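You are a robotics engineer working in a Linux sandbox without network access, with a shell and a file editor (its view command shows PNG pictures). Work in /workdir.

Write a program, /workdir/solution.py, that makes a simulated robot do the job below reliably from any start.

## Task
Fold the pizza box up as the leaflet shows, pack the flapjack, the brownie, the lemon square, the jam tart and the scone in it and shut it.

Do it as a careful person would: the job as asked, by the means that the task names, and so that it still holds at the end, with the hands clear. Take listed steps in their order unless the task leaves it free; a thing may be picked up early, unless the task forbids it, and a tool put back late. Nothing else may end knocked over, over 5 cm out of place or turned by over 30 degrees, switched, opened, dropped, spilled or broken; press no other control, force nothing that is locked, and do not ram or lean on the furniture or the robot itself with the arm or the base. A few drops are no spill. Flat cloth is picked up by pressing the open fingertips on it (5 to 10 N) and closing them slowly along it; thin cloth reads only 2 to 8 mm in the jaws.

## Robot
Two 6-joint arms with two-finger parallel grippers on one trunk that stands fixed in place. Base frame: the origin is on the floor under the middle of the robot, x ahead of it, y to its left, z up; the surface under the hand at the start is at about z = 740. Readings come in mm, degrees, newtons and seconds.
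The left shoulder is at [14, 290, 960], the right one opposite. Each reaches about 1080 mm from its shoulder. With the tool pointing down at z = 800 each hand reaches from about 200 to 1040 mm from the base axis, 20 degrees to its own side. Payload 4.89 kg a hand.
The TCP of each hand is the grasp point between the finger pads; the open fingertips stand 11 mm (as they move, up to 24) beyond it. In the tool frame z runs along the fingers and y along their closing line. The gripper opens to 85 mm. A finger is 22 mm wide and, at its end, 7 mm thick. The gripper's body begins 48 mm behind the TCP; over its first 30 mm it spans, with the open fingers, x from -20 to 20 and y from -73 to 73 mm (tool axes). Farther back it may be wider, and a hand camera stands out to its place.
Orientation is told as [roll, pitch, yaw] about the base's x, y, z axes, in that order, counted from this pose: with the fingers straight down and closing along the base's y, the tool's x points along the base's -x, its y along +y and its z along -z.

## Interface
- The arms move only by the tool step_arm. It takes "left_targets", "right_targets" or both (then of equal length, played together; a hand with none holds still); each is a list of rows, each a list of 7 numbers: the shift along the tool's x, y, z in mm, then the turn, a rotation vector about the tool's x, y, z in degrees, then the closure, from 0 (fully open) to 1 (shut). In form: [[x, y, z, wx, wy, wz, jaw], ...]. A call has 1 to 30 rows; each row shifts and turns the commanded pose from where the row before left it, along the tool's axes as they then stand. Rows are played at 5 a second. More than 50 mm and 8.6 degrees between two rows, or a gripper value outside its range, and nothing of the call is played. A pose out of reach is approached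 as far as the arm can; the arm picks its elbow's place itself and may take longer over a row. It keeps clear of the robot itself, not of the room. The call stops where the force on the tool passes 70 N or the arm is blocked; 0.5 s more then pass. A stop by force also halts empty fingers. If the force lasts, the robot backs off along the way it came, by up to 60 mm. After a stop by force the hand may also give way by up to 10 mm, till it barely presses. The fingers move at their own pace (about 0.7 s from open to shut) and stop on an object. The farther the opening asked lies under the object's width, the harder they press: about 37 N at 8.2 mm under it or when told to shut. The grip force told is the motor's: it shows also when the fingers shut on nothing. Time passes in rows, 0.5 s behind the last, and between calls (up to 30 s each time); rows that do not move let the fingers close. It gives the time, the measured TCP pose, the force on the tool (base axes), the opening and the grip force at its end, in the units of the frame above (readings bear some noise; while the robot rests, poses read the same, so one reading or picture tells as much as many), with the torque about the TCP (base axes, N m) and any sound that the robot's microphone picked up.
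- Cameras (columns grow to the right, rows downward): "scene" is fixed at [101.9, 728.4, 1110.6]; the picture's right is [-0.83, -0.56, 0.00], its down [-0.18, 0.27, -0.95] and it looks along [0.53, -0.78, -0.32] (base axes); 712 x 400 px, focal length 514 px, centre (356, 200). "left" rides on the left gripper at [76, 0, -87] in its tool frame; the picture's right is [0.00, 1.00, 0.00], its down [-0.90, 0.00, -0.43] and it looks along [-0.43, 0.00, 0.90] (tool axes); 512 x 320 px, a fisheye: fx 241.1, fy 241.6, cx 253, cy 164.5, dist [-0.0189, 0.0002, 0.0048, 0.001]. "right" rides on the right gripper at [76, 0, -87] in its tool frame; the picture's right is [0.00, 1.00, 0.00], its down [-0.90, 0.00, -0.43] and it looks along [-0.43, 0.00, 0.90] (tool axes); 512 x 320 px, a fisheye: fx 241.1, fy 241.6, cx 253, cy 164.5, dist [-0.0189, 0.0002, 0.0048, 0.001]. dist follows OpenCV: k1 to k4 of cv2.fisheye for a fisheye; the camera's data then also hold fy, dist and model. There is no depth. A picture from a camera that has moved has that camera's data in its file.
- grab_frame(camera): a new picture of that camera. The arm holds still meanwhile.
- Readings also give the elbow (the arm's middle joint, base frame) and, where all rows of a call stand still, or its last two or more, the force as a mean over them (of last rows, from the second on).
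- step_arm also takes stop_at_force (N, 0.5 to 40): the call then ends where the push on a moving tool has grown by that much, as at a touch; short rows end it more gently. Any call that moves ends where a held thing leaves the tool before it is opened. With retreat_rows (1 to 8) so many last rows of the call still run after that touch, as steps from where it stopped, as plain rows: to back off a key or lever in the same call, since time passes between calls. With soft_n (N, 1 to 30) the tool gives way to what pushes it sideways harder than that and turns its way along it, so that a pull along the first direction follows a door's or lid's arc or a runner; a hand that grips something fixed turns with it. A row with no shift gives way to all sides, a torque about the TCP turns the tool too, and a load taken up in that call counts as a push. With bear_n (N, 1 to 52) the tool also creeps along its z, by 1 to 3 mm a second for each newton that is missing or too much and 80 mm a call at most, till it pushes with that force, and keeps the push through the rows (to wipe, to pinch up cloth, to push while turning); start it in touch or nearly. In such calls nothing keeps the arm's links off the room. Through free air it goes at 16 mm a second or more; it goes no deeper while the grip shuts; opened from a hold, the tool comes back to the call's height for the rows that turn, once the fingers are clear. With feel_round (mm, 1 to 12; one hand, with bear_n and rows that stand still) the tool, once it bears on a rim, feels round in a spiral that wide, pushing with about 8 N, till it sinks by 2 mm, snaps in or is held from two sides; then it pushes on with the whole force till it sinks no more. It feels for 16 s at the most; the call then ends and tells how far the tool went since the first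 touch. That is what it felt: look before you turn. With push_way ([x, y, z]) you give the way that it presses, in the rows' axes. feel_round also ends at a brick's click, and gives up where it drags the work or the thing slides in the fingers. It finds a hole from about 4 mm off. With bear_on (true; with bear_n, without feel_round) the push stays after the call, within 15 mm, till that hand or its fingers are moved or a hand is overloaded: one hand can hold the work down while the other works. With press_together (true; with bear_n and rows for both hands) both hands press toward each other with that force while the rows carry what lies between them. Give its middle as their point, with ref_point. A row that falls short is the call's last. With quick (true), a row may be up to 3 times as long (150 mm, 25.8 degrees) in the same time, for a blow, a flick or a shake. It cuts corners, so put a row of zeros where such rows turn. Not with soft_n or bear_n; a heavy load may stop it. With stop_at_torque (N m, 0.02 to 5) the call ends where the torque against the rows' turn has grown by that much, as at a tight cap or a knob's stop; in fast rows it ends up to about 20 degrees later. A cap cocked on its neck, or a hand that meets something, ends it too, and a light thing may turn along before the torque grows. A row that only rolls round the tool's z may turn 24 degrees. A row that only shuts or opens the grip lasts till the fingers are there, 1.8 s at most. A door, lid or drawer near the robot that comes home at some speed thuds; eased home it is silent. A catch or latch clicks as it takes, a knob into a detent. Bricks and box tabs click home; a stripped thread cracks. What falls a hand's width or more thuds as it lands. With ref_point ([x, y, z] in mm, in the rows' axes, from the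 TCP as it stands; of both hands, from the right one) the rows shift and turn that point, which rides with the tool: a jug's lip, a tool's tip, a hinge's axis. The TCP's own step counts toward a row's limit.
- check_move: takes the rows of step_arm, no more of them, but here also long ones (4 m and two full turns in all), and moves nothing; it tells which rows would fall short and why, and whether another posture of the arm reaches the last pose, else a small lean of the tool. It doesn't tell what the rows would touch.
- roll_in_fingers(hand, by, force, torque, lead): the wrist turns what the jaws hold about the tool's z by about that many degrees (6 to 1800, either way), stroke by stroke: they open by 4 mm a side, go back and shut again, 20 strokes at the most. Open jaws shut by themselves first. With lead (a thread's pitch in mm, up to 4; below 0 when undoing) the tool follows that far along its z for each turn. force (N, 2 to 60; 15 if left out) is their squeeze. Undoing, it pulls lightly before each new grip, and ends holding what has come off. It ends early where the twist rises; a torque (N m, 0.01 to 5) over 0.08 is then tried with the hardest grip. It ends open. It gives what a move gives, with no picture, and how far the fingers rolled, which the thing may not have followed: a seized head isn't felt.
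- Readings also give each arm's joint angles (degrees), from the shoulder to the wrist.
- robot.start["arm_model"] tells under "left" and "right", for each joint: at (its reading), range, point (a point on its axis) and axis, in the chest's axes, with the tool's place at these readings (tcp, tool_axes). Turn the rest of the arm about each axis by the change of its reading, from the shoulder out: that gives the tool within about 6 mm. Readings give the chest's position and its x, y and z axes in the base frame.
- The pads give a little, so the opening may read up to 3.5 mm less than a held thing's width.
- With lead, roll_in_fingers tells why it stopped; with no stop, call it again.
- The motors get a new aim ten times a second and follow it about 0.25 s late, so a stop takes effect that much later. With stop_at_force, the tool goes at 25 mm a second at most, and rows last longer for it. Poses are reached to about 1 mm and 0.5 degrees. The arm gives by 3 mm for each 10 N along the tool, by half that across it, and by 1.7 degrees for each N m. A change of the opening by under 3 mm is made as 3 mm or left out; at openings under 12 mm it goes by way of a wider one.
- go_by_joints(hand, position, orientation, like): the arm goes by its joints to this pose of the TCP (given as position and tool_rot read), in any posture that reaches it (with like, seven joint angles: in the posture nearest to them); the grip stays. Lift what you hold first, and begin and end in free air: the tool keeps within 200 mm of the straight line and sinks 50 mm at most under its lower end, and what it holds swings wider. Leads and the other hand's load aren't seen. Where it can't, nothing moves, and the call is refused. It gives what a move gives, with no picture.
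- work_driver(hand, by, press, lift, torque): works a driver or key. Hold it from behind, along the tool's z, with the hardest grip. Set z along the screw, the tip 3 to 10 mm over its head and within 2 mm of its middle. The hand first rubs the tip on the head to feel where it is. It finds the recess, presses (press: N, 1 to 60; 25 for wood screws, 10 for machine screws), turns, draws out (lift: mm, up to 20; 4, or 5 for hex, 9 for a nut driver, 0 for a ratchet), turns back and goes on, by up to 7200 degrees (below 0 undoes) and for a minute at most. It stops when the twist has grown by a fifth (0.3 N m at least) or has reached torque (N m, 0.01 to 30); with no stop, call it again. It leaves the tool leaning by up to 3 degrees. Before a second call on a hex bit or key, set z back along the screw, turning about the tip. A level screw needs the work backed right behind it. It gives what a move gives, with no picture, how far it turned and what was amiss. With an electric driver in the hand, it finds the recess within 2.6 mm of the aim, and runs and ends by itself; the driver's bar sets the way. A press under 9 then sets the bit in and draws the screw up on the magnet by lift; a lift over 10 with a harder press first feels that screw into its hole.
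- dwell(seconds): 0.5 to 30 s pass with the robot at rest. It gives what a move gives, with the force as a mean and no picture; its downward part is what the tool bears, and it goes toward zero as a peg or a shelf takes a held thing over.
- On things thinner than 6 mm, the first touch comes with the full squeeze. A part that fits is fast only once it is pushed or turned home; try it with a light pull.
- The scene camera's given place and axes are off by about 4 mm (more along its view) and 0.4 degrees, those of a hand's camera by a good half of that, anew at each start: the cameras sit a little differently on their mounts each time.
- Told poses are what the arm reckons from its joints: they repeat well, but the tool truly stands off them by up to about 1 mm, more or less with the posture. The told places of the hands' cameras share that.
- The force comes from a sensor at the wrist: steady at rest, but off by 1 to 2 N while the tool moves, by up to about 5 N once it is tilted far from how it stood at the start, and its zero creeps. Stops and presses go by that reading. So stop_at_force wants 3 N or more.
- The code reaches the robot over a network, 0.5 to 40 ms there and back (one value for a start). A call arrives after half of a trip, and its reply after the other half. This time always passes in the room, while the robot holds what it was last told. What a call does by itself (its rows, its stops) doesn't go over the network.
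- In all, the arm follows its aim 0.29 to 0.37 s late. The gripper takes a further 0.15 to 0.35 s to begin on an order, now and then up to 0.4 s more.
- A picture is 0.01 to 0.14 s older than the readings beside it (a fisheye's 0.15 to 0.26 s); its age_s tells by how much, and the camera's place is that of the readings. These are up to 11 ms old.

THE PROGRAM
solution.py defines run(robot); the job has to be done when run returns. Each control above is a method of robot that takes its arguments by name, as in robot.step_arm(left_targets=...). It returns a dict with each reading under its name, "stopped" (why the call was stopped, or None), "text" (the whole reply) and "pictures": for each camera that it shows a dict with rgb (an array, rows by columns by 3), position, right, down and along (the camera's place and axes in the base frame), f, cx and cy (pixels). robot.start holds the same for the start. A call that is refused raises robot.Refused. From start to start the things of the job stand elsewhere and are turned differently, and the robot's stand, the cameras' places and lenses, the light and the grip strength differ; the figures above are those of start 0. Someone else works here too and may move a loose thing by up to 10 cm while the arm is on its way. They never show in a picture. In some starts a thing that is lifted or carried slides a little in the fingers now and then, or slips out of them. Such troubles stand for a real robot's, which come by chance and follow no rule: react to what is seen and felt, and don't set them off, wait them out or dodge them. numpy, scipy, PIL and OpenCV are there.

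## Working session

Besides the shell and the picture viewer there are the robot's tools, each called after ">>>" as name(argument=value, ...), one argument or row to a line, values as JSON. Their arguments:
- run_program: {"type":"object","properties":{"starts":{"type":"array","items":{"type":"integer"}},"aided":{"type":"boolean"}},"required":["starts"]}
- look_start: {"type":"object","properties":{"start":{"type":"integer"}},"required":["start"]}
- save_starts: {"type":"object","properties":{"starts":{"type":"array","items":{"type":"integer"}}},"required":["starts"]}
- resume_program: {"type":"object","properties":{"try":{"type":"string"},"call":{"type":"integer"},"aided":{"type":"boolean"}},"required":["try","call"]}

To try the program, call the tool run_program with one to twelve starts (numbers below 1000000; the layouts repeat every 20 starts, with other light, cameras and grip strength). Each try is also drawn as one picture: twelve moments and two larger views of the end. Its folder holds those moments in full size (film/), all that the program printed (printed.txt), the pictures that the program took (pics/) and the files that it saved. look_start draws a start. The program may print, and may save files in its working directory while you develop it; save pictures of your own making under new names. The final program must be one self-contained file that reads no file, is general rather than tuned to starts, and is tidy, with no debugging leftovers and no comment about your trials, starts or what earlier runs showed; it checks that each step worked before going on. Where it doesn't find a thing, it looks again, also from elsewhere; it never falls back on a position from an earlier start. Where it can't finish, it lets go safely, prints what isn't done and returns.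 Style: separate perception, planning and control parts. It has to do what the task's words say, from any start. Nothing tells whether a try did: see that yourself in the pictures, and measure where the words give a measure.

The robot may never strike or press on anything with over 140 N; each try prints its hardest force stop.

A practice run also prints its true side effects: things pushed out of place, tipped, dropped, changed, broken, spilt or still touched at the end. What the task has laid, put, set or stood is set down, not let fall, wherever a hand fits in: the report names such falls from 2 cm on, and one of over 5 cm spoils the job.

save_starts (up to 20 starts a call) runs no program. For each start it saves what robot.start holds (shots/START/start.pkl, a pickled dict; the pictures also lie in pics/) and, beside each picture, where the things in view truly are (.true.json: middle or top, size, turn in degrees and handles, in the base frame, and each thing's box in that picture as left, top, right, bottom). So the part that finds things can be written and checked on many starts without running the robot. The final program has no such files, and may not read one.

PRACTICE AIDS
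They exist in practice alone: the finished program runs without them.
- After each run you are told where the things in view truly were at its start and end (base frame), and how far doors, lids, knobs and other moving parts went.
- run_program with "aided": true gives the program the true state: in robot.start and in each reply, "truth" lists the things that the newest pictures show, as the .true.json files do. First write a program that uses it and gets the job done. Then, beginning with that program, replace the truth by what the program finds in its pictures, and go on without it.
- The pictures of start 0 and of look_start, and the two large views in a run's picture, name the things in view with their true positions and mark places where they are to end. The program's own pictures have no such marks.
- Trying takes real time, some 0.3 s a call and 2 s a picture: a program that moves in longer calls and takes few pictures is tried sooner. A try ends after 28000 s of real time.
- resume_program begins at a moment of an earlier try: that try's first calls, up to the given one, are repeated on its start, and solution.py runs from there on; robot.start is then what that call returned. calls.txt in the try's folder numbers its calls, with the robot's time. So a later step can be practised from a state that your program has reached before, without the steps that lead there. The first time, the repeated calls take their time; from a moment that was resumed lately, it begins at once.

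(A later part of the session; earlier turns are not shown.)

View /workdir/w/m_pack_082.png

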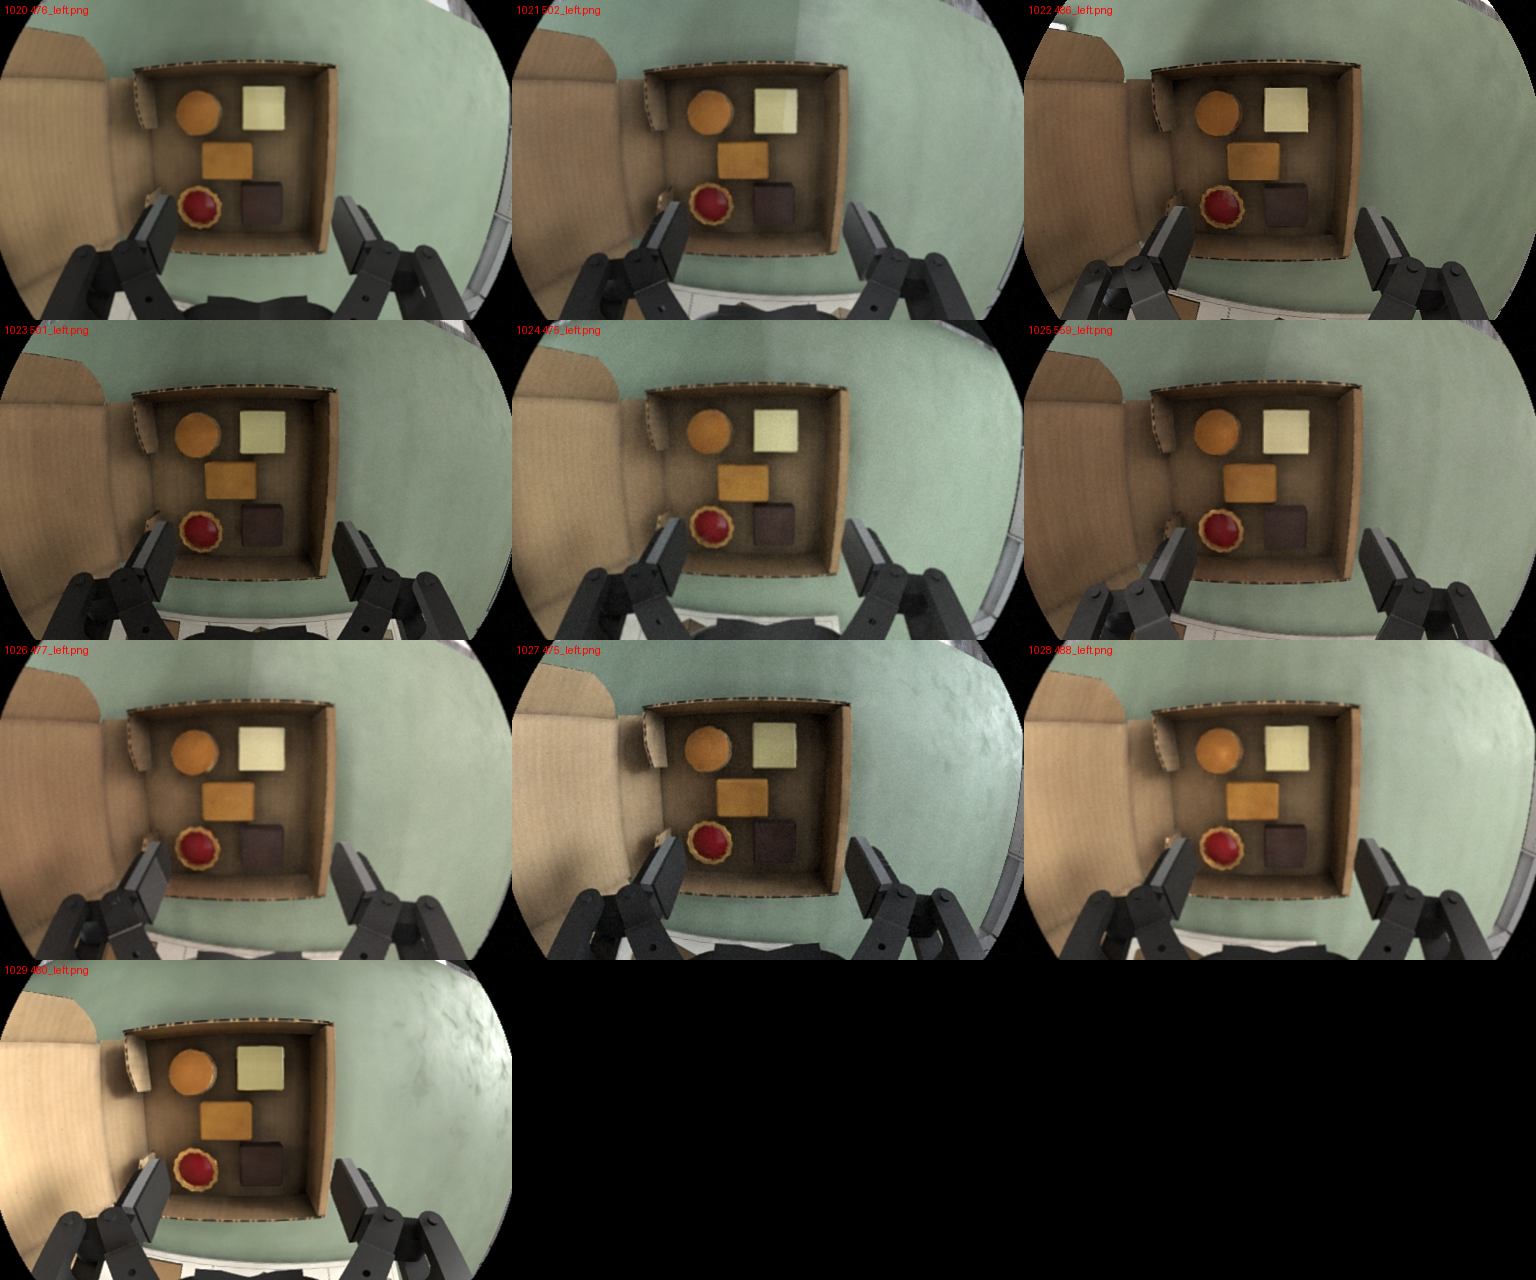

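View /workdir/w/m_end_082.png

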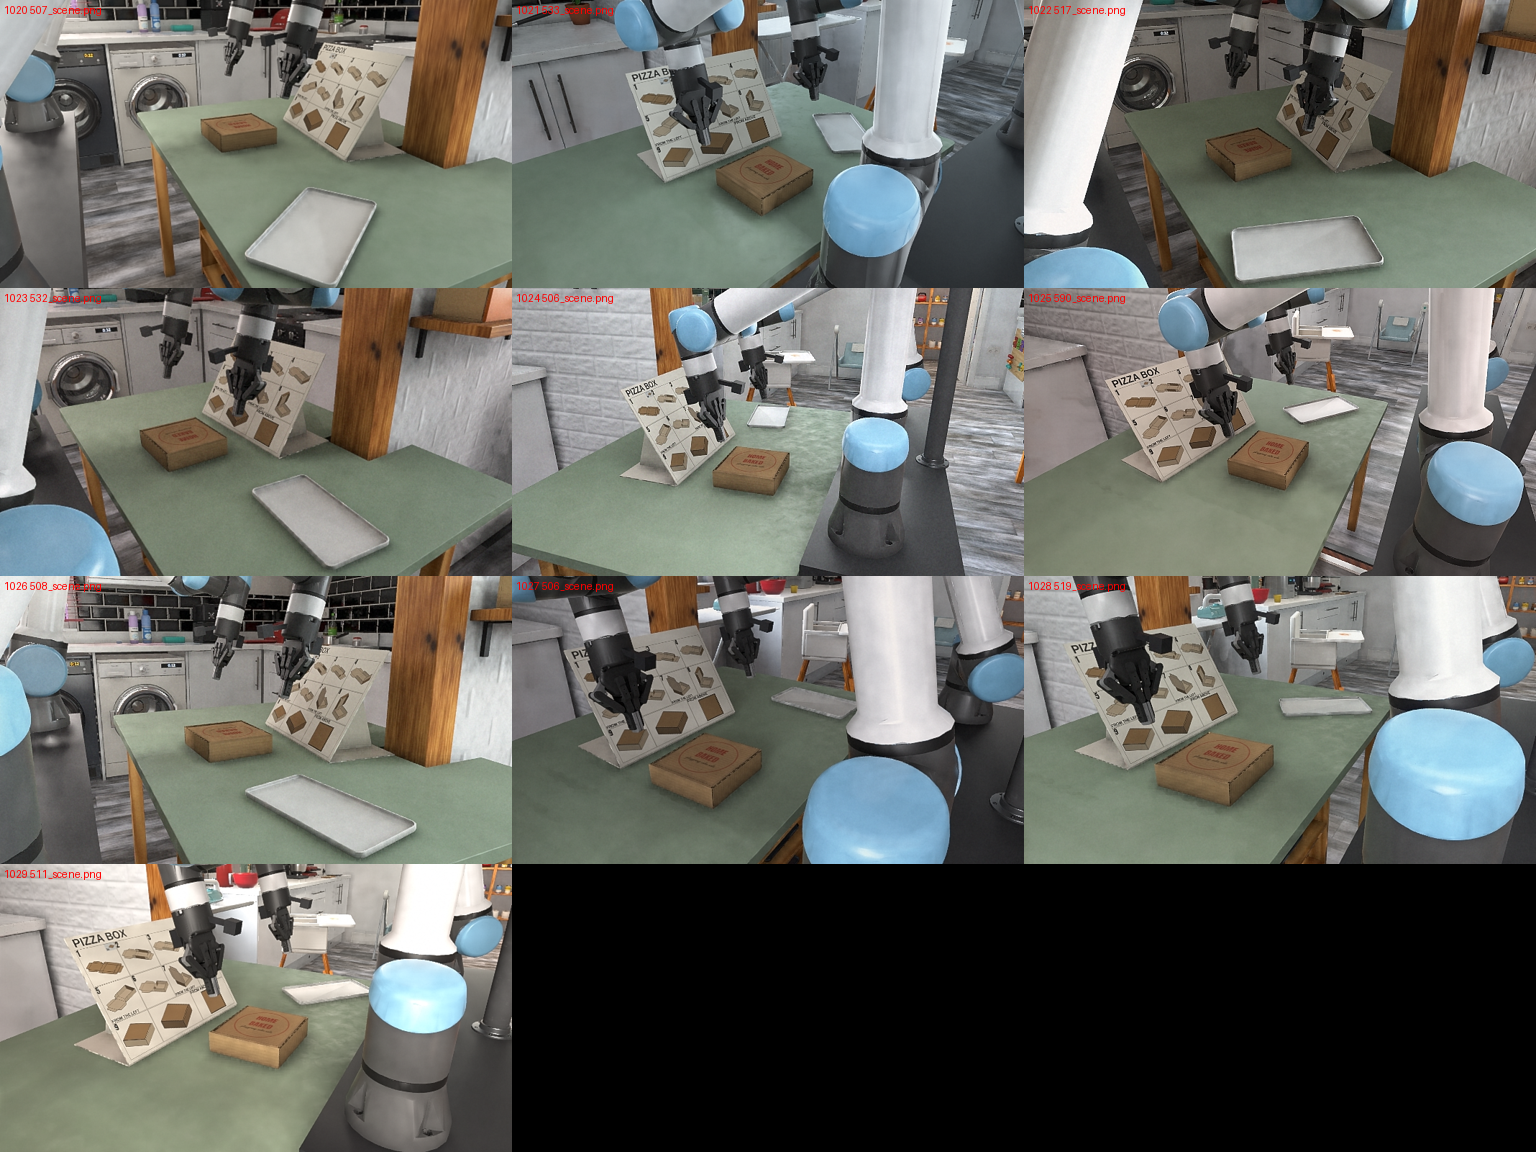

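```bash
cd /workdir; python3 -m py_compile solution.py && echo compiles; grep -nE "^(import|from) " solution.py; echo "--- file access / truth / leftovers:"; grep -nEi "open\(|pickle|np\.load|np\.save|imread|imwrite|truth|TODO|debug|trial|start [0-9]|run [0-9]{2,}" solution.py; echo "--- prints:"; grep -n "print(" solution.py; wc -l solution.py
```

```text
compiles
7:import re
8:from dataclasses import dataclass, field, replace
9:from functools import partial
10:from itertools import product
12:import cv2
13:import numpy as np
14:from scipy.spatial.transform import Rotation
--- file access / truth / leftovers:
--- prints:
1191:                print("Not done:", "; ".join(name for name, _ in steps[index:]))
1193:        print("The box is folded, packed and shut.")
1205:                print(f"Could not {name} at this go.")
1207:                print(f"Could not {name} at this go: {trouble}.")
1224:            print(f"Could not let go cleanly: {trouble}.")
1591:                    print(f"The {cake.name} was set down in the box, but shows neither there nor elsewhere.")
1659 solution.py
```

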